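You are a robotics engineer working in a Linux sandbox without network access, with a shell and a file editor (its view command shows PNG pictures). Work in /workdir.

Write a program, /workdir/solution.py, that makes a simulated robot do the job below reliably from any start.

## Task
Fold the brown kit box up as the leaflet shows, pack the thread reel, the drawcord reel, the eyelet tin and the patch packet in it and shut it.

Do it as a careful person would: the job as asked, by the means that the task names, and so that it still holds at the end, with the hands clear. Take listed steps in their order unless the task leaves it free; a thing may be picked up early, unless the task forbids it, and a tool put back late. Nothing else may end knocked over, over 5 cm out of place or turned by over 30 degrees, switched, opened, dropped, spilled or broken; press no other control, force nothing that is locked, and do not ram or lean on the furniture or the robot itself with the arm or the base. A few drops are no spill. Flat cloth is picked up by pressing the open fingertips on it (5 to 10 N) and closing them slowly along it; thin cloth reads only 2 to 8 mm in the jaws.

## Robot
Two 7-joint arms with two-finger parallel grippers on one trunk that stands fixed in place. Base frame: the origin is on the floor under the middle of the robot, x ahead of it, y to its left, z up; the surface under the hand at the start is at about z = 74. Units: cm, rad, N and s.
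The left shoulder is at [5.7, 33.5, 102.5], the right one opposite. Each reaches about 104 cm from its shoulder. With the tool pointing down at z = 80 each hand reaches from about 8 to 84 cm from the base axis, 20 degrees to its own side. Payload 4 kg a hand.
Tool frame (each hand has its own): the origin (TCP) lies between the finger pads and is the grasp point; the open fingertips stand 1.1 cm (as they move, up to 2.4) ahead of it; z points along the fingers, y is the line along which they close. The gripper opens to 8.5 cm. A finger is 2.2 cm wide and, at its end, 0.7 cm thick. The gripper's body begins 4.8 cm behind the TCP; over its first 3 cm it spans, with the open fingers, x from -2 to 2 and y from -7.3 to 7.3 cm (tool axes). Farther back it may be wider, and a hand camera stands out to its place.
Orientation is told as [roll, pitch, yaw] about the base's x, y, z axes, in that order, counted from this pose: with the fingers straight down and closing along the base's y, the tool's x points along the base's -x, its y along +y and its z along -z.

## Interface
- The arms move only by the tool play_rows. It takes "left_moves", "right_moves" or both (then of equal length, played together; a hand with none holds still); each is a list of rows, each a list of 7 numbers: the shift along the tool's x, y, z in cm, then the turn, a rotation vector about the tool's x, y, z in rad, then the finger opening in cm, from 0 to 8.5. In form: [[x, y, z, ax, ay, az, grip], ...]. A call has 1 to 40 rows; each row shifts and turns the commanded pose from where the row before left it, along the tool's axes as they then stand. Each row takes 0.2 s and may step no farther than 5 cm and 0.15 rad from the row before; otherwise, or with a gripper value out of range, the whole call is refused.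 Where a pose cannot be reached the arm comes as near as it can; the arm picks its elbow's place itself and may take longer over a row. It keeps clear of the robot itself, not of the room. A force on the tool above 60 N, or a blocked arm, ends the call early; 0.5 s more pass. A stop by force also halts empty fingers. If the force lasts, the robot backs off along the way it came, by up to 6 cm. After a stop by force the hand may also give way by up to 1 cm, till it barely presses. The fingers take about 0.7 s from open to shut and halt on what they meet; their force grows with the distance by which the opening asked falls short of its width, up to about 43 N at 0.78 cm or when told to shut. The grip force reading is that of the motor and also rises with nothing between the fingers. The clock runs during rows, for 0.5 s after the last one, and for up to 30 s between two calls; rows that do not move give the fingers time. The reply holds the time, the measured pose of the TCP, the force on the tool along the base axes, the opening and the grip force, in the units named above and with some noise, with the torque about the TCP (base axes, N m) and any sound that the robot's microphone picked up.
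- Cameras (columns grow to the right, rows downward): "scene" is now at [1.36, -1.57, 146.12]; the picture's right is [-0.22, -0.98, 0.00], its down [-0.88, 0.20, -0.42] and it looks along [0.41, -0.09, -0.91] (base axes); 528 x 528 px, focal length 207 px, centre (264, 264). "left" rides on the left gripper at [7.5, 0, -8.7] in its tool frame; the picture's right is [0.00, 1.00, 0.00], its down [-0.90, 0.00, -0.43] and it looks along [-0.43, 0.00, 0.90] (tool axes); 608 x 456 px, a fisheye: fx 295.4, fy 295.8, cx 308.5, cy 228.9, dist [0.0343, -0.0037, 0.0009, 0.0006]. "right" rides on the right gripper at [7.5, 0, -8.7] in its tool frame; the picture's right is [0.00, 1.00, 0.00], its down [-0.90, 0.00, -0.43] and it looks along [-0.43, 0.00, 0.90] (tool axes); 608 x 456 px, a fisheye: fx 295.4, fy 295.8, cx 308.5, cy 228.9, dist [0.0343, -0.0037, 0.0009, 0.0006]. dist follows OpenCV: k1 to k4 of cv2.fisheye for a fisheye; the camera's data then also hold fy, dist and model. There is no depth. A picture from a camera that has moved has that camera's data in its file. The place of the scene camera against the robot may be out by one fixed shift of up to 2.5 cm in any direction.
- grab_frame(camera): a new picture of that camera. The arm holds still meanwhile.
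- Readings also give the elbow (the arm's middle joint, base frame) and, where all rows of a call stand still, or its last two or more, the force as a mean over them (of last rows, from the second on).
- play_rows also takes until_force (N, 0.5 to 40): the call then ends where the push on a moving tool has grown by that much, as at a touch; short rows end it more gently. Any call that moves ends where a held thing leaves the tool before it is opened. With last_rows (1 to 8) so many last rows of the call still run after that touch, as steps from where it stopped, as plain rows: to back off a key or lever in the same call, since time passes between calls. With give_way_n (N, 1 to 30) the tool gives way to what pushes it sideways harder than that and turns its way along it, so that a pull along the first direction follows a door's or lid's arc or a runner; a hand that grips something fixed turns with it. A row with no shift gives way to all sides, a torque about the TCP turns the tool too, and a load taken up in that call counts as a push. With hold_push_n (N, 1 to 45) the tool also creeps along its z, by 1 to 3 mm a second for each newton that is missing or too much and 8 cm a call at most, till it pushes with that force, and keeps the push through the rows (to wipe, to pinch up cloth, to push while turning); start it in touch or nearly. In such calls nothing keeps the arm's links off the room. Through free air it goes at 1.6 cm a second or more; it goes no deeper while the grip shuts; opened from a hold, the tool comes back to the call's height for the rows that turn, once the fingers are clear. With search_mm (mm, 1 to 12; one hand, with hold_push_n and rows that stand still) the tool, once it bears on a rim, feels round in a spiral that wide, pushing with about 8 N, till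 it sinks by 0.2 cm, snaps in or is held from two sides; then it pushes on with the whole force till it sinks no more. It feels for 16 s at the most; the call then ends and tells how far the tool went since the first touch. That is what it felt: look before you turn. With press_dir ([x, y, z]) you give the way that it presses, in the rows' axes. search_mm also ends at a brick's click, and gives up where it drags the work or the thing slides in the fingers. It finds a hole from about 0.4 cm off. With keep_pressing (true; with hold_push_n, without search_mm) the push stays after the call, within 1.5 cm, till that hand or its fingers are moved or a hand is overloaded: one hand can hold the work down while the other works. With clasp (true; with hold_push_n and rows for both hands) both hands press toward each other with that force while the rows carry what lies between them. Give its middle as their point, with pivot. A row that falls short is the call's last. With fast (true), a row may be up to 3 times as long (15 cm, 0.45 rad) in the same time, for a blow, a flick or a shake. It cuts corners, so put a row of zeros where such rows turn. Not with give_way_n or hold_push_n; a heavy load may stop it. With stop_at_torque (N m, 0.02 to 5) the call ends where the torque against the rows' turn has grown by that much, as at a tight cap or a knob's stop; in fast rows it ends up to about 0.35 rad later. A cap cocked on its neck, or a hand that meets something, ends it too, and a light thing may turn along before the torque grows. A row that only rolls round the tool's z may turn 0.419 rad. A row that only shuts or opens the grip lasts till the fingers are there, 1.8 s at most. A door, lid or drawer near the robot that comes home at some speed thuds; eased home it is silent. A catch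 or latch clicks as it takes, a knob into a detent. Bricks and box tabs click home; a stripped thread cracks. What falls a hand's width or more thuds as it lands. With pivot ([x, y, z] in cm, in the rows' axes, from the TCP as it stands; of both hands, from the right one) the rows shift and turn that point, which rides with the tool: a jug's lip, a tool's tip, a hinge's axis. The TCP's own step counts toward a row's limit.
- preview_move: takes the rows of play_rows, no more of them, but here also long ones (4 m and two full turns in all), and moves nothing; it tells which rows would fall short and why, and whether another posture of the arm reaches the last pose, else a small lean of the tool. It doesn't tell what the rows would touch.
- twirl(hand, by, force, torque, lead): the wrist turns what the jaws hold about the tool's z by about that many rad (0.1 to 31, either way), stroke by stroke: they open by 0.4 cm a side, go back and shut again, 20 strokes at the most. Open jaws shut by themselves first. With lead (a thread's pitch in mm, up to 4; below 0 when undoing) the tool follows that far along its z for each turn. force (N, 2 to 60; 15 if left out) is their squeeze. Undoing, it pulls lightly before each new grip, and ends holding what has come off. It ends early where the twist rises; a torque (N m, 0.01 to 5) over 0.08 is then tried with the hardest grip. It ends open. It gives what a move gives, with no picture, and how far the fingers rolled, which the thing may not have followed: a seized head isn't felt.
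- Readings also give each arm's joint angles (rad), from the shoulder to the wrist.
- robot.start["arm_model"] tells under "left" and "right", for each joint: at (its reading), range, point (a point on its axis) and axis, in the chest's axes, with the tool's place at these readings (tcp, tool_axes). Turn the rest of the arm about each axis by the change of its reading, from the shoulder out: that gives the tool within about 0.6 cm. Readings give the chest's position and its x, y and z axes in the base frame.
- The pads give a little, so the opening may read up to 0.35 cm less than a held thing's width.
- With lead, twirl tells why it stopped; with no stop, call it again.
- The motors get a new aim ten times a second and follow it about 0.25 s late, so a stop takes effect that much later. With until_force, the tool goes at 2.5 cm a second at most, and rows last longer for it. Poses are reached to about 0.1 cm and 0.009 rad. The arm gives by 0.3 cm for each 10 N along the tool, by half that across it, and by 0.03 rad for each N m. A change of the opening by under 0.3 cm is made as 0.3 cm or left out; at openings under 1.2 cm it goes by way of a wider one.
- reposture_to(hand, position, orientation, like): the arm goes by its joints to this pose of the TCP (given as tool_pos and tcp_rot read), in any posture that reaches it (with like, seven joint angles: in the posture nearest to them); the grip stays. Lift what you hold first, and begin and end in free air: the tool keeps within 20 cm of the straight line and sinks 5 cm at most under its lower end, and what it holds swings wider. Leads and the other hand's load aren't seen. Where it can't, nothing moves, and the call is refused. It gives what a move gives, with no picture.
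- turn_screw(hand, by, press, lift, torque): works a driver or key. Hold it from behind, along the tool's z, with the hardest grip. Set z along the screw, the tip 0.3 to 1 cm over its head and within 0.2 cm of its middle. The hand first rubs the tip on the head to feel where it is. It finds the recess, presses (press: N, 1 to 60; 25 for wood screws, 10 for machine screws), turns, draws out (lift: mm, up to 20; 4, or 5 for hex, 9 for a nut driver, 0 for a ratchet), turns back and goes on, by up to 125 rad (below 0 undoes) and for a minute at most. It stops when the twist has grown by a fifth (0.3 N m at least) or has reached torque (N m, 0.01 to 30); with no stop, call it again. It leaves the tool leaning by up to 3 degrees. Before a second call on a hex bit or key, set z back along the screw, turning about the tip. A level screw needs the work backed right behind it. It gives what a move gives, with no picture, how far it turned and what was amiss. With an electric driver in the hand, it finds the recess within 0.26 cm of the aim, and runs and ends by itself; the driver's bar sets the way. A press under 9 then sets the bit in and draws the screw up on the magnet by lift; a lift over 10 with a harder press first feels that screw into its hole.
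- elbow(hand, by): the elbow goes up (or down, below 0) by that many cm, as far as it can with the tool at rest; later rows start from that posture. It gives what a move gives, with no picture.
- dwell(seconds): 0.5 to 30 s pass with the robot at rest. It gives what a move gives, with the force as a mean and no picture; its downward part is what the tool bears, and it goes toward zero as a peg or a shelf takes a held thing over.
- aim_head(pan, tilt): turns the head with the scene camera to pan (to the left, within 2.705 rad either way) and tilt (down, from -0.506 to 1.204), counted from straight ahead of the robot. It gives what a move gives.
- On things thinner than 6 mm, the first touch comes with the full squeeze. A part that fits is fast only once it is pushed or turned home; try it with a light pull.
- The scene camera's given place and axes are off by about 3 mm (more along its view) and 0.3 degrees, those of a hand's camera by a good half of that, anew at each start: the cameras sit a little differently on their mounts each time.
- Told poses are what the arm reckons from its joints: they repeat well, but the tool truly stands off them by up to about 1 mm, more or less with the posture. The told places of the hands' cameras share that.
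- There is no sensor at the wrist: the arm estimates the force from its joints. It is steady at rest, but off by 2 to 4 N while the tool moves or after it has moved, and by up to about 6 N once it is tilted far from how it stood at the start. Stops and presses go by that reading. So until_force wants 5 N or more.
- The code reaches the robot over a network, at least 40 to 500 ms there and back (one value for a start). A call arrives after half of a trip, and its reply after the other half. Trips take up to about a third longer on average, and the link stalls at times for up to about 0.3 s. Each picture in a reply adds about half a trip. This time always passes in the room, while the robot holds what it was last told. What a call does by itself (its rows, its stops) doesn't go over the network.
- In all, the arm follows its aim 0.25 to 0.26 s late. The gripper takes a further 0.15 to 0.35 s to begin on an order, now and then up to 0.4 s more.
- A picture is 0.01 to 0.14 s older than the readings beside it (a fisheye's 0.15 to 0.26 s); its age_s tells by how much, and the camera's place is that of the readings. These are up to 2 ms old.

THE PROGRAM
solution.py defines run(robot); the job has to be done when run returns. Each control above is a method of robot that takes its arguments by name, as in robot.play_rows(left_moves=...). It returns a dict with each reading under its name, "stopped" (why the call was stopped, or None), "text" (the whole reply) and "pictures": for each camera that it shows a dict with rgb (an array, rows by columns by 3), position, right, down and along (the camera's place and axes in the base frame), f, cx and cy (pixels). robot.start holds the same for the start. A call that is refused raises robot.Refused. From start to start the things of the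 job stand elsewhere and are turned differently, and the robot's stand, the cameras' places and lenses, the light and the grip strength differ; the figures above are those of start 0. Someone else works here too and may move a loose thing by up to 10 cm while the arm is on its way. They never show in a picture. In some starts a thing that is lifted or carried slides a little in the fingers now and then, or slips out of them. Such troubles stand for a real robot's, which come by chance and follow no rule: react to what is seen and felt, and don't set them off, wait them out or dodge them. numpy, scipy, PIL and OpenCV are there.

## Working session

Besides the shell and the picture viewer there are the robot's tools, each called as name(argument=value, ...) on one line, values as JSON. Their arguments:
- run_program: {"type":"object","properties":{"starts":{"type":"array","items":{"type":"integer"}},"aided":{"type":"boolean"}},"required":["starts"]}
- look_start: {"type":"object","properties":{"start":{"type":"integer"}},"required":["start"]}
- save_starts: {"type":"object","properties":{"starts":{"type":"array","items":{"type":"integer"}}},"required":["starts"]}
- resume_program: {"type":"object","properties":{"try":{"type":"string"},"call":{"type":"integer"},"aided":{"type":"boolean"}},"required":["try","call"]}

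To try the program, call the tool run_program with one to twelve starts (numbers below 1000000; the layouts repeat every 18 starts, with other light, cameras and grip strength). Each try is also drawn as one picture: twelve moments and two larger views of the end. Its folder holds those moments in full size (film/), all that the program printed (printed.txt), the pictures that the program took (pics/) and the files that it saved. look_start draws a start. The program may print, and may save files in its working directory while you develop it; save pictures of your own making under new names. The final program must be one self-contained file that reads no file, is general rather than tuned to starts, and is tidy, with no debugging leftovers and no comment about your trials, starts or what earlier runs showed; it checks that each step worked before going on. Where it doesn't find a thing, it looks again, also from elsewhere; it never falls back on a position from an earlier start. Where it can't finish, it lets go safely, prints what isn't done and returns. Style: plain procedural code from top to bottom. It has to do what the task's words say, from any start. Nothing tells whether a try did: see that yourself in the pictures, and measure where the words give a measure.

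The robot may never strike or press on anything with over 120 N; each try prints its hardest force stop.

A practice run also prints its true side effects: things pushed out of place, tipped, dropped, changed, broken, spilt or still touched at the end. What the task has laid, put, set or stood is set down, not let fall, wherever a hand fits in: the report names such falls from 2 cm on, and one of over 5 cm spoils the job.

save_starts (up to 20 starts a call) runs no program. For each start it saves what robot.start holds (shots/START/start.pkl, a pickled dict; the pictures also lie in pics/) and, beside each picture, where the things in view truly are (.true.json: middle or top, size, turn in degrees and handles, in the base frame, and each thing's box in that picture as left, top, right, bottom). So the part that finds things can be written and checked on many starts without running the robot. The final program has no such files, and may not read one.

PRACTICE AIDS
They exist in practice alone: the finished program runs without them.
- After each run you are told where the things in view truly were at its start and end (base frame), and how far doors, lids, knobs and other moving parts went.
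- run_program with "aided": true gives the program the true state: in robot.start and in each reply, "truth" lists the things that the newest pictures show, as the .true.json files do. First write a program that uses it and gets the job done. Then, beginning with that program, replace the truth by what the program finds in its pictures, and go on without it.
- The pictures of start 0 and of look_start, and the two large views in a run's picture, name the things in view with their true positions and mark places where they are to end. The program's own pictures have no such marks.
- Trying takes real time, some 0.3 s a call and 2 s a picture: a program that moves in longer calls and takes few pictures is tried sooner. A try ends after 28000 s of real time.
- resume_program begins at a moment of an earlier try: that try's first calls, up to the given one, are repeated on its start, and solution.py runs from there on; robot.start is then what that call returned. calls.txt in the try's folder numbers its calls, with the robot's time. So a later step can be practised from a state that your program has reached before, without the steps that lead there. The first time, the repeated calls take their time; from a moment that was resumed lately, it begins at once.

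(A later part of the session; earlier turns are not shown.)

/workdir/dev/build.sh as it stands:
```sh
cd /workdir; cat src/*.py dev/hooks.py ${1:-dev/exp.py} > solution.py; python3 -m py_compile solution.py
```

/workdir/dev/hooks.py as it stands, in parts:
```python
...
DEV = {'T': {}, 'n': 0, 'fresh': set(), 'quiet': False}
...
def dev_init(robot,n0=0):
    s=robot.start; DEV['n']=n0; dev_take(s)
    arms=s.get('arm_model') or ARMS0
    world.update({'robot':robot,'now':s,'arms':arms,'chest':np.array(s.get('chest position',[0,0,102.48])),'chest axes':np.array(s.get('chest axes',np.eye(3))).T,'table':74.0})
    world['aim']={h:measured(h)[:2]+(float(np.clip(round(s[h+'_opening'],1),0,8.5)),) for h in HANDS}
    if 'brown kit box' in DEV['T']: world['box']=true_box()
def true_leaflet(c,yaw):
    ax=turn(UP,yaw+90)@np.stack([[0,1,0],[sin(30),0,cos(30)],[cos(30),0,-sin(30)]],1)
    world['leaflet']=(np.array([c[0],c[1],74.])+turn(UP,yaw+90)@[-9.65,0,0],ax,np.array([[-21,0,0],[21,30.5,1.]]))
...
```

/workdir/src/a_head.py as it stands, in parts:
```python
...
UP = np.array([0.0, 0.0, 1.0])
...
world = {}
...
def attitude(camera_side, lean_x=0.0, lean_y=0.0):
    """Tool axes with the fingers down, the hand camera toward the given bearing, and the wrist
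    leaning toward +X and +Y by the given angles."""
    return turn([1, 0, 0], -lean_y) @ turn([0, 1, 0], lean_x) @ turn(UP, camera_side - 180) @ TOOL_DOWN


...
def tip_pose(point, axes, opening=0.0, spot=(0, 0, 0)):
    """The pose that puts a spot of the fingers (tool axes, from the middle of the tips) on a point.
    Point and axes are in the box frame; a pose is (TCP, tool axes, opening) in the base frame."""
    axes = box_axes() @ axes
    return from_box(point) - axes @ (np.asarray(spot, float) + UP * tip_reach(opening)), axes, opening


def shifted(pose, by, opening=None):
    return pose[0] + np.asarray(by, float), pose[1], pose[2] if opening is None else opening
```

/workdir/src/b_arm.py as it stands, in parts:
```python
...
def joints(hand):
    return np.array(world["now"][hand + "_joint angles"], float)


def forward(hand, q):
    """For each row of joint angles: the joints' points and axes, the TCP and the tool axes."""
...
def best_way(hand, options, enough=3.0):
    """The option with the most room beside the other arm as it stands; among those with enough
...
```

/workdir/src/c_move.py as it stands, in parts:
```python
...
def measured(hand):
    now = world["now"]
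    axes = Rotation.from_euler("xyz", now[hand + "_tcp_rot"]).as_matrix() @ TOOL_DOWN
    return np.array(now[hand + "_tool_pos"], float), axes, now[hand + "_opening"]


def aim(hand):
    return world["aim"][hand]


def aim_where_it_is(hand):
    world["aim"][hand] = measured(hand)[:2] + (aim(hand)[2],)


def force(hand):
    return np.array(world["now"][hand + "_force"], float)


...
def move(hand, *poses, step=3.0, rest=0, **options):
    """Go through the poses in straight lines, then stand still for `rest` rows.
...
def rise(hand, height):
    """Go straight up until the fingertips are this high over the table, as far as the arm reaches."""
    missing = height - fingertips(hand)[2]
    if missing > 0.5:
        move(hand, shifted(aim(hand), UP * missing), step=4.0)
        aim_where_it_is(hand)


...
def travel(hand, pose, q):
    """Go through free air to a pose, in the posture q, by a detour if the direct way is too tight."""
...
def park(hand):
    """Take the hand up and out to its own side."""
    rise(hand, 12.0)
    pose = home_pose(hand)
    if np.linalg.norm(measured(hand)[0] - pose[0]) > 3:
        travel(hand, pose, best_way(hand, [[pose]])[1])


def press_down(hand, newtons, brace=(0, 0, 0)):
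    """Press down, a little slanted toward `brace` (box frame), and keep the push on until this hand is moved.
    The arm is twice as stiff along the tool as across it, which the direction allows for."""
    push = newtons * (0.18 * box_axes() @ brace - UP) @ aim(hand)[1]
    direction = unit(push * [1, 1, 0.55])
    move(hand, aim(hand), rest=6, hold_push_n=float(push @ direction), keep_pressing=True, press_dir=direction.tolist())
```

resume_program(try="037_start2", call=106, aided=true)

```text
start 2: the program crashed; ended at 374 s after 25 calls; force stops 0; side effects: kit box lid is still touched; picture: runs/038_start2/film.png
truly, at the start (base frame, cm): brown kit box middle [44.1, -22.2, 74.1], turned 178.0 degrees; thread reel middle [36.9, 2.9, 75.6], turned 80.0 degrees; brown kit box inside top [44.1, -22.3, 74.3], turned 178.0 degrees; drawcord reel middle [48.8, 15.1, 75.2], turned 59.0 degrees; eyelet tin middle [37.3, 10.6, 75.0], turned -76.0 degrees; patch packet middle [49.5, 2.9, 75.1], turned -96.0 degrees; red long-sleeved top middle [69.1, 29.3, 76.4], its own corners (two of the hem, then the upper outer ends) [[70.4, 38.9, 74.5], [77.9, 20.7, 74.3], [71.6, 25.0, 74.8], [63.6, 28.7, 74.3]], the middle of its top edge [75.7, 31.7, 74.1], 20% lying open; brown kit box left side middle [54.3, -22.4, 74.1], turned to -0.0 degrees (shut 90.0, open 0.0); brown kit box left front ear middle [54.6, -11.7, 74.1], turned to -0.0 degrees (shut 90.0, open 0.0); brown kit box front wall middle [44.4, -11.4, 74.1], turned to -0.0 degrees (shut 90.0, open 0.0); brown kit box inner wall middle [44.6, -5.7, 74.1], turned to 0.0 degrees (shut 90.0, open 0.0); brown kit box wall top middle [44.5, -8.6, 74.1], turned to -0.0 degrees (shut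 90.0, open 0.0); brown kit box left back ear middle [54.0, -33.1, 74.1], turned to 0.0 degrees (shut 90.0, open 0.0); brown kit box back wall middle [43.8, -32.9, 74.1], turned to -0.0 degrees (shut 90.0, open 0.0); brown kit box right side middle [33.9, -21.9, 74.1], turned to -0.0 degrees (shut 90.0, open 0.0); brown kit box right front ear middle [34.2, -11.2, 74.1], turned to -0.0 degrees (shut 90.0, open 0.0)
truly, at the end (base frame, cm): brown kit box middle [44.7, -24.0, 79.3], turned 178.0 degrees; thread reel middle [36.9, 2.9, 75.6], turned 80.0 degrees; brown kit box inside top [44.7, -24.2, 79.4], turned 178.0 degrees; drawcord reel middle [48.8, 15.1, 75.2], turned 59.0 degrees; eyelet tin middle [37.3, 10.6, 75.0], turned -76.0 degrees; patch packet middle [49.5, 2.9, 75.1], turned -96.0 degrees; brown kit box lid middle [44.0, -43.0, 74.1], turned to -0.0 degrees (shut 90.0, open 0.0); brown kit box back wall middle [44.4, -32.8, 74.1], turned to 39.6 degrees (shut 90.0, open 0.0); brown kit box left back ear middle [49.2, -31.7, 76.3], turned to 90.5 degrees (shut 90.0, open 0.0); brown kit box left lid wing middle [53.1, -43.7, 74.2], turned to 0.1 degrees (shut 90.0, open 0.0); brown kit box right back ear middle [39.7, -31.3, 76.3], turned to 91.8 degrees (shut 90.0, open 0.0); brown kit box right lid wing middle [34.8, -43.0, 74.2], turned to 0.0 degrees (shut 90.0, open 0.0); brown kit box left side middle [52.2, -25.9, 81.3], turned to 91.4 degrees (shut 90.0, open 0.0); brown kit box lid flap middle [43.6, -52.7, 74.2], turned to 0.0 degrees (shut 90.0, open 0.0); brown kit box right side middle [37.1, -25.3, 81.3], turned to 91.4 degrees (shut 90.0, open 0.0); brown kit box wall top middle [44.8, -21.2, 88.3], turned to 92.3 degrees (shut 90.0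, open 0.0)
truly, parts that move: brown kit box left side turns from 90 (shut) to 0 (open) degrees: -0 at the start, -0 to 91.5 on the way, 91.4 at the end; brown kit box left front ear turns from 90 (shut) to 0 (open) degrees: -0 at the start, -0 to 94.6 on the way, 90 at the end; brown kit box front wall turns from 90 (shut) to 0 (open) degrees: -0 at the start, -0 to 90.8 on the way, 89.5 at the end; brown kit box inner wall turns from 90 (shut) to 0 (open) degrees: 0 at the start, 0 to 138.2 on the way, 86.9 at the end; brown kit box wall top turns from 90 (shut) to 0 (open) degrees: -0 at the start, -0.4 to 95 on the way, 92.3 at the end; brown kit box left back ear turns from 90 (shut) to 0 (open) degrees: 0 at the start, 0 to 104.2 on the way, 90.5 at the end; brown kit box back wall turns from 90 (shut) to 0 (open) degrees: -0 at the start, -0 to 91 on the way, 39.6 at the end; brown kit box right side turns from 90 (shut) to 0 (open) degrees: -0 at the start, -0 to 92 on the way, 91.4 at the end
7. ]
#121 raise_back:629 l[  0.   -10.75  17.35] F[-1.  2.  4.] w0.0 FW=90 BW=89 box=[ 44.5 -30.2  82.3  -2.   89. ]
#122 raise_back:630 l[  0.01 -11.46  17.37] F[-1.  3.  9.] w0.0 Rbe=95 Lbe=95 BW=91 Lid=2 box=[ 44.5 -30.5  82.4  -2.   92. ]
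#123 hold:433<raise_back dwell Rbe=104 Lbe=104
#124 raise_back:632 l[ 0.03 -1.63 15.68] F[-2.  2.  9.] w0.0 Rbe=92 Lbe=90 BW=57 box=[ 44.7 -25.8  81.   -2.   57. ]
#125 raise_back:633 l[-0.    0.49 16.86] F[-2.  1.  2.] w0.0 FW=90 BW=41 Lid=1 box=[ 44.7 -24.1  79.5  -2.   41. ]
margin 2.356002078984445 3 106
#126 rise:291<take_places r[  0.02 -11.85  10.85] F[-2.  1. -1.] w0.0
#127 rise:291<park r[  0.09 -11.81  11.96] F[-1.  1. -0.] w0.0
#128 travel:331<park r[ -2.08 -18.05  31.51] F[ 0. -1. -1.] w0.0 dq0.01
#129 travel:331<take_places l[  2.   -17.98  12.14] F[-2. -1.  3.] w0.0 dq0.02
#130 take_places:398<fold_flat l[  2.05 -18.05   1.38] F[-3.  0.  4.] w0.0
#131 press_down:353<take_places l[  1.82 -17.8    0.92] F[ 2. -1.  4.] w0.0 BW=40 box=[ 44.7 -24.   79.3  -2.   40. ] STOP stopped in row 7 (left hand): the arm was blocked; the commanded pose is now the measured one
Traceback (most recent call last):
  File "solution.py", line 654, in run
    fold_flat('right lid wing',[(-7.25,y) for y in (-23,-25)],-X,4.1,150,[(x,y) for y in (-20,-18,-22) for x in (0,2,4)])
    ~~~~~~~~~^^^^^^^^^^^^^^^^^^^^^^^^^^^^^^^^^^^^^^^^^^^^^^^^^^^^^^^^^^^^^^^^^^^^^^^^^^^^^^^^^^^^^^^^^^^^^^^^^^^^^^^^^^^^
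  File "solution.py", line 641, in fold_flat
    crease,axes=choices[take_places(hand,options,spots,40,flat)]
                        ~~~~~~~~~~~^^^^^^^^^^^^^^^^^^^^^^^^^^^^
  File "solution.py", line 399, in take_places
    press_down(holder, newtons, brace)
    ~~~~~~~~~~^^^^^^^^^^^^^^^^^^^^^^^^
  File "solution.py", line 353, in press_down
    move(hand, aim(hand), rest=6, hold_push_n=float(push @ direction), keep_pressing=True, press_dir=direction.tolist())
    ~~~~^^^^^^^^^^^^^^^^^^^^^^^^^^^^^^^^^^^^^^^^^^^^^^^^^^^^^^^^^^^^^^^^^^^^^^^^^^^^^^^^^^^^^^^^^^^^^^^^^^^^^^^^^^^^^^^^
  File "solution.py", line 276, in move
    raise Failed(f"the {hand} hand was stopped: {reply['stopped']}")
<run_path>.Failed: the left hand was stopped: stopped in row 7 (left hand): the arm was blocked; the commanded pose is now the measured one
```

```bash
cd /workdir && cat runs/038_start2/printed.txt | cut -c1-170 | head -30
```

```text
margin 2.1008455737126552 6 5
#107 rise:291<take_places l[ 0.11  5.28 12.05] F[-1. -2. -0.] w0.0 Rs=92 Ls=92 Rfe=90 Lfe=90 Rbe=93 Lbe=92 FW=90 WT=92 IW=87 box=[ 44.8 -21.9  74.1  -2.    0. ]
#108 rise:291<take_places r[-0.11 -2.65 10.21] F[-1.  1.  0.] w0.0 box=[ 44.7 -22.1  74.2  -2.    0. ]
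#109 travel:331<take_places r[  0.02 -11.87  12.  ] F[-2.  3.  0.] w0.0 dq0.05
#110 take_places:398<raise_back r[ -0.01 -11.81   1.26] F[-2.  1.  2.] w0.0
#111 press_down:353<take_places r[ -0.02 -11.86   0.98] F[-4.  4. 29.] w0.0
#112 travel:331<take_places l[-0.02 11.02 12.53] F[-2. -0.  1.] w0.0 dq0.02
#113 snap:594<raise_back grab_frame [taken: ]
#114 raise_back:628 l[ 0.06 10.55  2.54] F[-1. -0.  2.] w0.0
#115 raise_back:628 l[0.02 8.95 2.55] F[-2.  7.  3.] w0.0 FW=90
#116 raise_back:629 l[0.04 7.47 6.85] F[-2.  7.  4.] w0.0 BW=16 box=[ 44.8 -22.4  76.3  -2.   16. ]
#117 raise_back:629 l[ 0.04  4.9  10.6 ] F[-2.  6.  5.] w0.0 BW=31 box=[ 44.7 -23.3  78.4  -2.   31. ]
#118 raise_back:629 l[ 0.03  1.59 13.46] F[-1.  8.  7.] w0.0 Rbe=92 Lbe=91 BW=46 box=[ 44.7 -24.6  80.   -2.   46. ]
#119 raise_back:629 l[ 0.04 -2.15 15.86] F[-2.  3.  5.] w0.0 FW=90 BW=62 box=[ 44.6 -26.4  81.3  -2.   62. ]
#120 raise_back:629 l[ 0.01 -6.29 17.15] F[-3.  1.  8.] w0.0 BW=77 box=[ 44.5 -28.4  82.1  -2.   77. ]
#121 raise_back:629 l[  0.   -10.75  17.35] F[-1.  2.  4.] w0.0 FW=90 BW=89 box=[ 44.5 -30.2  82.3  -2.   89. ]
#122 raise_back:630 l[  0.01 -11.46  17.37] F[-1.  3.  9.] w0.0 Rbe=95 Lbe=95 BW=91 Lid=2 box=[ 44.5 -30.5  82.4  -2.   92. ]
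#123 hold:433<raise_back dwell Rbe=104 Lbe=104
#124 raise_back:632 l[ 0.03 -1.63 15.68] F[-2.  2.  9.] w0.0 Rbe=92 Lbe=90 BW=57 box=[ 44.7 -25.8  81.   -2.   57. ]
#125 raise_back:633 l[-0.    0.49 16.86] F[-2.  1.  2.] w0.0 FW=90 BW=41 Lid=1 box=[ 44.7 -24.1  79.5  -2.   41. ]
margin 2.356002078984445 3 106
#126 rise:291<take_places r[  0.02 -11.85  10.85] F[-2.  1. -1.] w0.0
#127 rise:291<park r[  0.09 -11.81  11.96] F[-1.  1. -0.] w0.0
#128 travel:331<park r[ -2.08 -18.05  31.51] F[ 0. -1. -1.] w0.0 dq0.01
#129 travel:331<take_places l[  2.   -17.98  12.14] F[-2. -1.  3.] w0.0 dq0.02
#130 take_places:398<fold_flat l[  2.05 -18.05   1.38] F[-3.  0.  4.] w0.0
#131 press_down:353<take_places l[  1.82 -17.8    0.92] F[ 2. -1.  4.] w0.0 BW=40 box=[ 44.7 -24.   79.3  -2.   40. ] STOP stopped in row 7 (left hand): the arm was block
Traceback (most recent call last):
```

View /workdir/runs/038_start2/film.png

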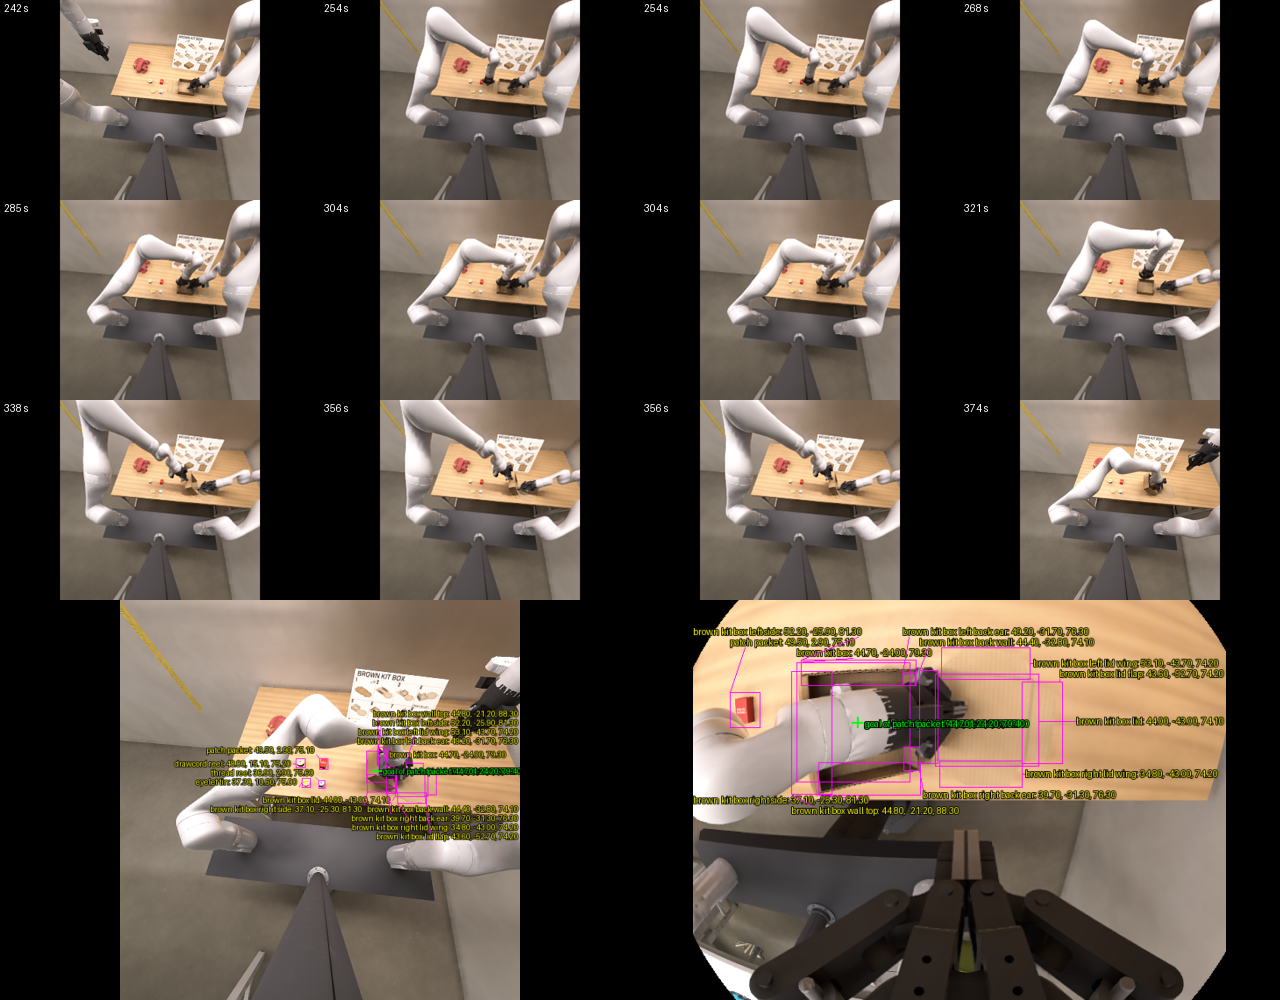

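```bash
cd /workdir && ls runs/038_start2/film runs/038_start2/pics; cat > dev/exp_tmp.py <<'EOF'
def run(robot):
    dev_init(robot,131)
    print(robot.start['text'][:1500])
    q=joints('left'); P,D,t,a=forward('left',q[None]); print(q,P[0],t,a)
EOF
cp dev/exp.py dev/exp_lid.py; sh dev/build.sh dev/exp_tmp.py
```

```text
runs/038_start2/film:
00_242s.png
01_254s.png
02_254s.png
03_268s.png
04_285s.png
05_304s.png
06_304s.png
07_321s.png
08_338s.png
09_356s.png
10_356s.png
11_374s.png

runs/038_start2/pics:
138_left.json
138_left.png
146_right.json
146_right.png
```

resume_program(try="038_start2", call=131, aided=true)

```text
start 2: the program ran to its end; ended at 374 s after 0 calls; force stops 0; side effects: kit box lid is still touched; picture: runs/039_start2/film.png
truly, at the start (base frame, cm): brown kit box middle [44.1, -22.2, 74.1], turned 178.0 degrees; thread reel middle [36.9, 2.9, 75.6], turned 80.0 degrees; brown kit box inside top [44.1, -22.3, 74.3], turned 178.0 degrees; drawcord reel middle [48.8, 15.1, 75.2], turned 59.0 degrees; eyelet tin middle [37.3, 10.6, 75.0], turned -76.0 degrees; patch packet middle [49.5, 2.9, 75.1], turned -96.0 degrees; red long-sleeved top middle [69.1, 29.3, 76.4], its own corners (two of the hem, then the upper outer ends) [[70.4, 38.9, 74.5], [77.9, 20.7, 74.3], [71.6, 25.0, 74.8], [63.6, 28.7, 74.3]], the middle of its top edge [75.7, 31.7, 74.1], 20% lying open; brown kit box left side middle [54.3, -22.4, 74.1], turned to -0.0 degrees (shut 90.0, open 0.0); brown kit box left front ear middle [54.6, -11.7, 74.1], turned to -0.0 degrees (shut 90.0, open 0.0); brown kit box front wall middle [44.4, -11.4, 74.1], turned to -0.0 degrees (shut 90.0, open 0.0); brown kit box inner wall middle [44.6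, -5.7, 74.1], turned to 0.0 degrees (shut 90.0, open 0.0); brown kit box wall top middle [44.5, -8.6, 74.1], turned to -0.0 degrees (shut 90.0, open 0.0); brown kit box left back ear middle [54.0, -33.1, 74.1], turned to 0.0 degrees (shut 90.0, open 0.0); brown kit box back wall middle [43.8, -32.9, 74.1], turned to -0.0 degrees (shut 90.0, open 0.0); brown kit box right side middle [33.9, -21.9, 74.1], turned to -0.0 degrees (shut 90.0, open 0.0); brown kit box right front ear middle [34.2, -11.2, 74.1], turned to -0.0 degrees (shut 90.0, open 0.0)
truly, at the end (base frame, cm): brown kit box middle [44.7, -24.0, 79.3], turned 178.0 degrees; thread reel middle [36.9, 2.9, 75.6], turned 80.0 degrees; brown kit box inside top [44.7, -24.2, 79.4], turned 178.0 degrees; drawcord reel middle [48.8, 15.1, 75.2], turned 59.0 degrees; eyelet tin middle [37.3, 10.6, 75.0], turned -76.0 degrees; patch packet middle [49.5, 2.9, 75.1], turned -96.0 degrees; brown kit box lid middle [44.0, -43.0, 74.1], turned to -0.0 degrees (shut 90.0, open 0.0); brown kit box back wall middle [44.4, -32.8, 74.1], turned to 39.6 degrees (shut 90.0, open 0.0); brown kit box left back ear middle [49.2, -31.7, 76.3], turned to 90.5 degrees (shut 90.0, open 0.0); brown kit box left lid wing middle [53.1, -43.7, 74.2], turned to 0.1 degrees (shut 90.0, open 0.0); brown kit box right back ear middle [39.7, -31.3, 76.3], turned to 91.8 degrees (shut 90.0, open 0.0); brown kit box right lid wing middle [34.8, -43.0, 74.2], turned to 0.0 degrees (shut 90.0, open 0.0); brown kit box left side middle [52.2, -25.9, 81.3], turned to 91.4 degrees (shut 90.0, open 0.0); brown kit box lid flap middle [43.6, -52.7, 74.2], turned to 0.0 degrees (shut 90.0, open 0.0); brown kit box right side middle [37.1, -25.3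, 81.3], turned to 91.4 degrees (shut 90.0, open 0.0); brown kit box wall top middle [44.8, -21.2, 88.3], turned to 92.3 degrees (shut 90.0, open 0.0)
truly, parts that move: brown kit box left side turns from 90 (shut) to 0 (open) degrees: -0 at the start, -0 to 91.5 on the way, 91.4 at the end; brown kit box left front ear turns from 90 (shut) to 0 (open) degrees: -0 at the start, -0 to -0 on the way, -0 at the end; brown kit box front wall turns from 90 (shut) to 0 (open) degrees: -0 at the start, -0 to 90.5 on the way, 89.5 at the end; brown kit box inner wall turns from 90 (shut) to 0 (open) degrees: 0 at the start, 0 to 86.9 on the way, 86.9 at the end; brown kit box wall top turns from 90 (shut) to 0 (open) degrees: -0 at the start, -0 to 92.5 on the way, 92.3 at the end; brown kit box left back ear turns from 90 (shut) to 0 (open) degrees: 0 at the start, 0 to 104.2 on the way, 90.5 at the end; brown kit box back wall turns from 90 (shut) to 0 (open) degrees: -0 at the start, -0 to 91 on the way, 39.6 at the end; brown kit box right side turns from 90 (shut) to 0 (open) degrees: -0 at the start, -0 to 91.5 on the way, 91.4 at the end
time: 373.6
left_tool_pos: [45.94, -38.41, 76.86]
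left_tcp_rot: [0.028, -0.651, -1.62]
left_force: [1.6, -0.9, 3.6]
left_mean force: [-0.65, -1.19, 17.34]
left_moment: [0.41, 0.15, -0.05]
left_opening: 0.0
left_grasp_force: 28.5
left_joint angles: [0.885, 1.204, -0.091, 0.915, -0.585, 0.576, -2.004]
left_elbow: [31.3, 3.0, 117.61]
right_tool_pos: [42.05, -40.0, 107.94]
right_tcp_rot: [0.002, 0.0, 3.142]
right_force: [0.6, 0.3, -0.8]
right_mean force: [0.32, -0.01, -1.21]
right_moment: [-0.01, 0.1, 0.1]
right_opening: 0.0
right_grasp_force: 31.3
right_joint angles: [-0.171, 0.134, 0.026, 1.604, -0.002, 1.401, 0.197]
right_elbow: [11.51, -34.5, 144.21]
left joints allow a turn about the tool's z of: [5.934, -1.222]
chest position: [0.01, 0.01, 102.48]
chest axes: [[1.0, 0.0, 0.0], [0.0, 1.0, 0.0], [0.0, 0.0, 1.0]]
head pan, tilt: [0.094, 1.192]
stops so far: 1
stopped in row 7 (left hand): the arm was blocked; the commanded pose is now the measured one
[ 0.89  1.2  -0.09  0.92 -0.58  0.58 -2.  ] [[  6.01  33.01  89.64]
 [  6.43  33.35 102.48]
 [ 19.36  18.56 110.02]
 [ 31.29   2.97 117.62]
 [ 40.88 -12.12 106.87]
 [ 46.   -19.6  101.4 ]
 [ 45.95 -29.76  88.08]] [[ 45.93 -38.37  76.79]] [[[ 0.04  1.   -0.  ]
  [ 0.79 -0.03 -0.61]
  [-0.61  0.02 -0.8 ]]]
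```

```bash
cd /workdir
cat > dev/exp_tmp.py <<'EOF'
def run(robot):
    dev_init(robot,128)
    true_leaflet([77,-20],-98)
    for side,lx,ly,n in ((180,0,35,40),(270,0,35,40),(180,0,25,40),(180,0,35,30),(180,0,45,30),(180,0,45,40)):
        axes=attitude(side,lx,ly); opt=[tip_pose([0,-23,z],axes) for z in (9,1.3)]
        i,q,m=best_way('left',[opt]); print('----',side,lx,ly,n,m,q)
        if m<0: continue
        try:
            travel('left',opt[0],q); move('left',opt[1]); press_down('left',n,-X)
        except Failed as e: print(e)
        print(world['now'].get('left_mean force'), world['now']['left_moment'], world['now']['left_tcp_rot'])
        rise('left',9)
EOF
sh dev/build.sh dev/exp_tmp.py
```

```text
(no output)
```

resume_program(try="038_start2", call=128, aided=true)

```text
start 2: the program crashed; ended at 406 s after 13 calls; force stops 0; side effects: none; picture: runs/040_start2/film.png
truly, at the start (base frame, cm): brown kit box middle [44.1, -22.2, 74.1], turned 178.0 degrees; thread reel middle [36.9, 2.9, 75.6], turned 80.0 degrees; brown kit box inside top [44.1, -22.3, 74.3], turned 178.0 degrees; drawcord reel middle [48.8, 15.1, 75.2], turned 59.0 degrees; eyelet tin middle [37.3, 10.6, 75.0], turned -76.0 degrees; patch packet middle [49.5, 2.9, 75.1], turned -96.0 degrees; red long-sleeved top middle [69.1, 29.3, 76.4], its own corners (two of the hem, then the upper outer ends) [[70.4, 38.9, 74.5], [77.9, 20.7, 74.3], [71.6, 25.0, 74.8], [63.6, 28.7, 74.3]], the middle of its top edge [75.7, 31.7, 74.1], 20% lying open; brown kit box left side middle [54.3, -22.4, 74.1], turned to -0.0 degrees (shut 90.0, open 0.0); brown kit box left front ear middle [54.6, -11.7, 74.1], turned to -0.0 degrees (shut 90.0, open 0.0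); brown kit box front wall middle [44.4, -11.4, 74.1], turned to -0.0 degrees (shut 90.0, open 0.0); brown kit box inner wall middle [44.6, -5.7, 74.1], turned to 0.0 degrees (shut 90.0, open 0.0); brown kit box wall top middle [44.5, -8.6, 74.1], turned to -0.0 degrees (shut 90.0, open 0.0); brown kit box left back ear middle [54.0, -33.1, 74.1], turned to 0.0 degrees (shut 90.0, open 0.0); brown kit box back wall middle [43.8, -32.9, 74.1], turned to -0.0 degrees (shut 90.0, open 0.0); brown kit box right side middle [33.9, -21.9, 74.1], turned to -0.0 degrees (shut 90.0, open 0.0); brown kit box right front ear middle [34.2, -11.2, 74.1], turned to -0.0 degrees (shut 90.0, open 0.0)
truly, at the end (base frame, cm): brown kit box middle [44.6, -23.9, 79.4], turned 178.0 degrees; thread reel middle [36.9, 2.9, 75.6], turned 80.0 degrees; brown kit box inside top [44.6, -24.1, 79.4], turned 178.0 degrees; drawcord reel middle [48.8, 15.1, 75.2], turned 59.0 degrees; eyelet tin middle [37.3, 10.6, 75.0], turned -76.0 degrees; patch packet middle [49.5, 2.9, 75.1], turned -96.0 degrees; brown kit box lid middle [43.9, -42.9, 74.2], turned to -0.0 degrees (shut 90.0, open 0.0); brown kit box right lid wing middle [34.7, -42.9, 74.2], turned to 0.0 degrees (shut 90.0, open 0.0); brown kit box lid flap middle [43.6, -52.6, 74.2], turned to 0.0 degrees (shut 90.0, open 0.0); brown kit box left lid wing middle [53.1, -43.5, 74.2], turned to 0.0 degrees (shut 90.0, open 0.0); brown kit box back wall middle [44.3, -32.7, 74.1], turned to 39.8 degrees (shut 90.0, open 0.0); brown kit box right back ear middle [39.6, -31.2, 76.3], turned to 91.8 degrees (shut 90.0, open 0.0); brown kit box left back ear middle [49.1, -31.6, 76.3], turned to 90.5 degrees (shut 90.0, open 0.0); brown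 kit box right side middle [37.0, -25.2, 81.3], turned to 91.4 degrees (shut 90.0, open 0.0); brown kit box left side middle [52.1, -25.8, 81.3], turned to 91.4 degrees (shut 90.0, open 0.0); brown kit box wall top middle [44.7, -21.1, 88.3], turned to 92.3 degrees (shut 90.0, open 0.0)
truly, parts that move: brown kit box left side turns from 90 (shut) to 0 (open) degrees: -0 at the start, -0 to 91.5 on the way, 91.4 at the end; brown kit box left front ear turns from 90 (shut) to 0 (open) degrees: -0 at the start, -0 to -0 on the way, -0 at the end; brown kit box front wall turns from 90 (shut) to 0 (open) degrees: -0 at the start, -0 to 90.5 on the way, 89.5 at the end; brown kit box inner wall turns from 90 (shut) to 0 (open) degrees: 0 at the start, 0 to 86.9 on the way, 86.9 at the end; brown kit box wall top turns from 90 (shut) to 0 (open) degrees: -0 at the start, -0 to 92.5 on the way, 92.3 at the end; brown kit box left back ear turns from 90 (shut) to 0 (open) degrees: 0 at the start, 0 to 104.2 on the way, 90.5 at the end; brown kit box back wall turns from 90 (shut) to 0 (open) degrees: -0 at the start, -0 to 91 on the way, 39.8 at the end; brown kit box right side turns from 90 (shut) to 0 (open) degrees: -0 at the start, -0 to 91.5 on the way, 91.4 at the end
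w0.0
#131 press_down:353 l[ -0.24 -22.78   0.43] F[-1. -3. 24.] w0.0
[-0.82, -2.16, 13.02] [0.26, -0.44, 0.5] [-0.649, -0.017, -0.031]
#132 rise:291 l[ -1.03 -21.95   5.4 ] F[-1. -1.  2.] w0.0 box=[ 44.7 -23.9  79.4  -2.   40. ]
---- 270 0 35 40 0.6314726902246921 [ 1.    1.23  0.04  0.54 -0.48  0.91  0.82]
#133 travel:331 l[ -0.04 -23.02   8.98] F[ 1. -0.  0.] w0.0 dq0.02
#134  l[  0.05 -23.03   1.36] F[-2. -2.  2.] w0.0
#135 press_down:353 l[ -0.16 -22.77   0.92] F[-2.  2.  4.] w0.0 BW=40 STOP stopped in row 7 (left hand): the arm was blocked; the commanded pose is now the measured one
the left hand was stopped: stopped in row 7 (left hand): the arm was blocked; the commanded pose is now the measured one
[0.51, -1.28, 15.66] [0.04, 0.03, 0.22] [-0.03, 0.651, 1.52]
#136 rise:291 l[ -0.16 -22.92   8.9 ] F[-2. -0. -0.] w0.0
---- 180 0 25 40 -2.294543874520709 [ 0.89  1.45 -1.58  0.34  1.38  1.22  1.96]
---- 180 0 35 30 0.6329583895182616 [ 1.    1.23  0.04  0.54 -0.48  0.91  2.39]
#137 travel:331 l[ -0.01 -22.98   9.01] F[-2. -1.  1.] w0.0 dq0.02
#138  l[  0.03 -23.03   1.36] F[-1. -1.  1.] w0.0
#139 press_down:353 l[ -0.24 -22.77   0.42] F[ 2. -2. 22.] w0.0
[0.19, -1.36, 12.03] [0.1, 0.03, 0.06] [-0.644, -0.017, -0.033]
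#140 rise:291 l[ -0.95 -22.1    5.88] F[-0. -3.  1.] w0.0
---- 180 0 45 30 5.482796403950698 [ 0.67  1.32 -0.97  0.83  0.64  0.59  2.03]
# 141 reposture_to RAISED it found no way there; nothing moved
Traceback (most recent call last):
  File "solution.py", line 620, in run
    travel('left',opt[0],q); move('left',opt[1]); press_down('left',n,-X)
    ~~~~~~^^^^^^^^^^^^^^^^^
  File "solution.py", line 331, in travel
    reply = call("reposture_to", hand=hand, position=via[0].tolist(), like=like.tolist(),
  File "solution.py", line 551, in call
    try: r=_call(control, **a)
           ~~~~~^^^^^^^^^^^^^^
  File "solution.py", line 223, in call
    reply = getattr(world["robot"], control)(**arguments)
Refused: it found no way there; nothing moved
```

```bash
cd /workdir && cat > dev/exp_tmp.py <<'EOF'
import pickle
def run(robot):
    dev_init(robot,0); DEV['quiet']=True
    true_leaflet([77,-20],-98)
    world['box']=np.array([0.,0,0]); S=[]
    park('right'); 
    def sample(h):
        t,a,_=measured(h); c,b,_=aim(h); n=world['now']
        S.append((h,joints(h),t-c,Rotation.from_matrix(a@b.T).as_rotvec(),np.array(n.get(h+'_mean force',n[h+'_force'])),np.array(n[h+'_moment'])))
        print(h,np.round(t,1),'d',t-c,'r',np.round(np.degrees(S[-1][3]),1),'F',S[-1][4],'M',S[-1][5])
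    for h,p,side,lx,ly in (('left',(45,22),0,0,0),('left',(45,-14),0,0,0),('left',(45,-40),270,0,40),('right',(35,-30),0,0,0),('right',(56,-22),90,0,0),('right',(45,-22),0,0,-35),('right',(45,5),0,0,-20)):
        try:
            if h=='right': park('left')
            opts=[[tip_pose([*p,z],attitude(s,lx,ly)) for z in (10,1.3)] for s in (side,side+180)]
            i,q,m=best_way(h,opts); print('--',h,p,m)
            travel(h,opts[i][0],q); move(h,opts[i][1],rest=4); sample(h)
            base=opts[i][1]
            for d in ((0,0,-1.6),(0,0,-2.2),(0.6,0,-2.2),(-0.6,0,-2.2),(0,0.5,-2.2),(0,-0.5,-2.2),(0,0,-2.8),(0,0,-3.4),(0,0,-4.0),(0,0,-4.6),(0,0,-5.2)):
                move(h,shifted(base,d),step=0.5,rest=4); sample(h)
                if np.linalg.norm(force(h))>36: break
        except Exception as e: print(e)
        aim_where_it_is(h); move(h,shifted(aim(h),13*UP)); aim_where_it_is(h)
    pickle.dump(S,open('compl.pkl','wb'))
EOF
sh dev/build.sh dev/exp_tmp.py
```

```text
(no output)
```

run_program(starts=[2], aided=true)

```text
start 2: the program ran to its end; ended at 177 s after 73 calls; force stops 0; side effects: none; picture: runs/041_start2/film.png
truly, at the start (base frame, cm): brown kit box middle [44.1, -22.2, 74.1], turned 178.0 degrees; thread reel middle [36.9, 2.9, 75.6], turned 80.0 degrees; brown kit box inside top [44.1, -22.3, 74.3], turned 178.0 degrees; drawcord reel middle [48.8, 15.1, 75.2], turned 59.0 degrees; eyelet tin middle [37.3, 10.6, 75.0], turned -76.0 degrees; patch packet middle [49.5, 2.9, 75.1], turned -96.0 degrees; red long-sleeved top middle [69.1, 29.3, 76.4], its own corners (two of the hem, then the upper outer ends) [[70.4, 38.9, 74.5], [77.9, 20.7, 74.3], [71.6, 25.0, 74.8], [63.6, 28.7, 74.3]], the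 middle of its top edge [75.7, 31.7, 74.1], 20% lying open; brown kit box left side middle [54.3, -22.4, 74.1], turned to -0.0 degrees (shut 90.0, open 0.0); brown kit box left front ear middle [54.6, -11.7, 74.1], turned to -0.0 degrees (shut 90.0, open 0.0); brown kit box front wall middle [44.4, -11.4, 74.1], turned to -0.0 degrees (shut 90.0, open 0.0); brown kit box inner wall middle [44.6, -5.7, 74.1], turned to 0.0 degrees (shut 90.0, open 0.0); brown kit box wall top middle [44.5, -8.6, 74.1], turned to -0.0 degrees (shut 90.0, open 0.0); brown kit box left back ear middle [54.0, -33.1, 74.1], turned to 0.0 degrees (shut 90.0, open 0.0); brown kit box back wall middle [43.8, -32.9, 74.1], turned to -0.0 degrees (shut 90.0, open 0.0); brown kit box right side middle [33.9, -21.9, 74.1], turned to -0.0 degrees (shut 90.0, open 0.0); brown kit box right front ear middle [34.2, -11.2, 74.1], turned to -0.0 degrees (shut 90.0, open 0.0)
truly, at the end (base frame, cm): brown kit box middle [45.0, -22.6, 74.2], turned 178.0 degrees; thread reel middle [36.9, 2.9, 75.6], turned 80.0 degrees; brown kit box inside top [45.0, -22.8, 74.3], turned 178.0 degrees; drawcord reel middle [48.8, 15.1, 75.2], turned 59.0 degrees; eyelet tin middle [37.3, 10.6, 75.0], turned -76.0 degrees; patch packet middle [49.5, 2.9, 75.1], turned -96.0 degrees; brown kit box inner wall middle [45.4, -6.1, 74.2], turned to 0.0 degrees (shut 90.0, open 0.0); brown kit box wall top middle [45.3, -9.0, 74.2], turned to 0.0 degrees (shut 90.0, open 0.0); brown kit box front wall middle [45.3, -11.9, 74.2], turned to 0.0 degrees (shut 90.0, open 0.0); brown kit box right front ear middle [35.1, -11.6, 74.2], turned to 0.0 degrees (shut 90.0, open 0.0); brown kit box left front ear middle [55.5, -12.1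, 74.2], turned to 0.3 degrees (shut 90.0, open 0.0); brown kit box right side middle [34.8, -22.3, 74.2], turned to 0.0 degrees (shut 90.0, open 0.0); brown kit box left side middle [55.2, -22.9, 74.2], turned to 0.0 degrees (shut 90.0, open 0.0); red long-sleeved top middle [69.1, 29.3, 76.4], its own corners (two of the hem, then the upper outer ends) [[70.4, 38.9, 74.5], [77.9, 20.7, 74.3], [71.6, 25.0, 74.8], [63.6, 28.7, 74.3]], the middle of its top edge [75.7, 31.7, 74.1], 20% lying open; brown kit box back wall middle [44.7, -33.3, 74.2], turned to -0.0 degrees (shut 90.0, open 0.0); brown kit box right back ear middle [34.5, -33.0, 74.2], turned to 0.1 degrees (shut 90.0, open 0.0)
truly, parts that move: brown kit box left side turns from 90 (shut) to 0 (open) degrees: -0 at the start, -0.1 to -0 on the way, 0 at the end; brown kit box left front ear turns from 90 (shut) to 0 (open) degrees: -0 at the start, -0 to 0.3 on the way, 0.3 at the end; brown kit box front wall turns from 90 (shut) to 0 (open) degrees: -0 at the start, -0 to -0 on the way, 0 at the end; brown kit box inner wall turns from 90 (shut) to 0 (open) degrees: 0 at the start, 0 to 0 on the way, 0 at the end; brown kit box wall top turns from 90 (shut) to 0 (open) degrees: -0 at the start, -0 to -0 on the way, 0 at the end; brown kit box left back ear turns from 90 (shut) to 0 (open) degrees: 0 at the start, 0 to 0.6 on the way, 0.6 at the end; brown kit box back wall turns from 90 (shut) to 0 (open) degrees: -0 at the start, -0.1 to -0 on the way, -0 at the end; brown kit box right side turns from 90 (shut) to 0 (open) degrees: -0 at the start, -0 to -0 on the way, 0 at the end
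.16] M [0.12 0.13 0.21]
-- right (56, -22) 8.14485962447162
right [ 56.  -22.   77.8] d [ 0.   -0.02  0.05] r [ 0.2  0.2 -0.1] F [-0.18 -0.47  1.18] M [-0.02 -0.06  0.13]
right [ 56.  -22.   76.7] d [0.03 0.   0.53] r [ 0.2  0.2 -0.1] F [-3.53 -1.2  11.7 ] M [0.   0.05 0.27]
right [ 56.  -22.   76.6] d [0.03 0.   1.11] r [ 0.2  0.2 -0.1] F [-7.22 -2.19 22.92] M [-0.03  0.15  0.28]
right [ 56.4 -21.9  76.6] d [-0.15  0.06  1.1 ] r [ 0.2  0.4 -0.2] F [-10.09  -1.36  22.87] M [-0.15  0.12  0.08]
right [ 56.2 -22.   76.6] d [0.83 0.05 1.12] r [ 0.3 -1.2 -0.1] F [ 6.48  0.06 16.19] M [-0.1  -0.07  0.18]
right [ 56.3 -21.9  76.6] d [ 0.26 -0.41  1.12] r [-0.3 -0.5 -0.4] F [-3.01 -7.   21.78] M [-0.3   0.17  0.22]
right [ 56.2 -22.   76.6] d [0.25 0.55 1.12] r [ 0.5 -0.6 -0.2] F [-0.94  5.37 19.65] M [-0.11  0.23  0.05]
right [ 56.2 -21.9  76.6] d [0.25 0.07 1.7 ] r [ 0.1 -0.7 -0.2] F [-4.45 -1.49 31.07] M [-0.24  0.31  0.2 ]
right [ 56.2 -21.9  76.6] d [0.25 0.07 2.29] r [ 0.1 -0.7 -0.2] F [-8.2  -2.56 42.25] M [-0.26  0.39  0.2 ]
-- right (45, -22) 7.490185785314781
right [ 45.  -23.4  77.3] d [-0.05  0.04  0.03] r [-0.1  0.1 -0. ] F [-0.7   0.14  0.32] M [ 0.11 -0.11  0.08]
right [ 45.  -23.4  76.4] d [ 0.05 -0.04  0.67] r [0.3 0.  0.1] F [-2.7  -0.22 16.22] M [ 0.   -0.02  0.17]
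right [ 45.1 -23.4  76.4] d [ 0.06 -0.04  1.27] r [ 0.4 -0.1  0.1] F [-5.04 -2.85 32.2 ] M [-0.02  0.13  0.19]
right [ 45.2 -23.4  76.3] d [-0.39 -0.02  1.25] r [0.4 0.1 0.2] F [-13.04  -4.15  33.99] M [-0.11 -0.05  0.06]
-- right (45, 5) 9.0
right [45.   4.1 77.6] d [ 0.01 -0.05 -0.02] r [ 0.1 -0.2  0.2] F [-0.94  0.32  1.01] M [-0.07 -0.18  0.16]
right [45.   4.2 76.4] d [-0.01  0.01  0.4 ] r [ 0.2 -0.1  0.3] F [-1.42 -1.25  9.67] M [-0.15  0.15  0.3 ]
right [45.   4.2 76.4] d [-0.01  0.    0.99] r [ 0.4 -0.2  0.3] F [-4.11 -3.79 20.48] M [-0.18  0.23  0.32]
right [45.1  4.2 76.4] d [-0.47  0.08  0.99] r [0.4 0.2 0.5] F [-10.89  -4.57  21.3 ] M [-0.12  0.1   0.25]
right [45.1  4.2 76.4] d [0.69 0.08 1.  ] r [ 0.3 -0.7 -0.2] F [ 3.06 -0.77 16.81] M [-0.13 -0.14  0.24]
right [45.1  4.3 76.4] d [ 0.11 -0.4   1.  ] r [-0.2 -0.1 -0.2] F [ -4.9  -10.72  21.4 ] M [-0.13  0.    0.26]
right [45.1  4.2 76.4] d [0.11 0.57 0.99] r [ 0.7 -0.3  0.1] F [-0.48  4.05 16.53] M [0.11 0.15 0.23]
right [45.1  4.2 76.4] d [0.11 0.08 1.59] r [ 0.4 -0.2  0.1] F [-5.41 -5.38 30.04] M [-0.06  0.25  0.28]
right [45.1  4.2 76.4] d [0.11 0.07 2.18] r [ 0.6 -0.2  0.1] F [-8.12 -8.22 40.84] M [-0.08  0.31  0.27]
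```

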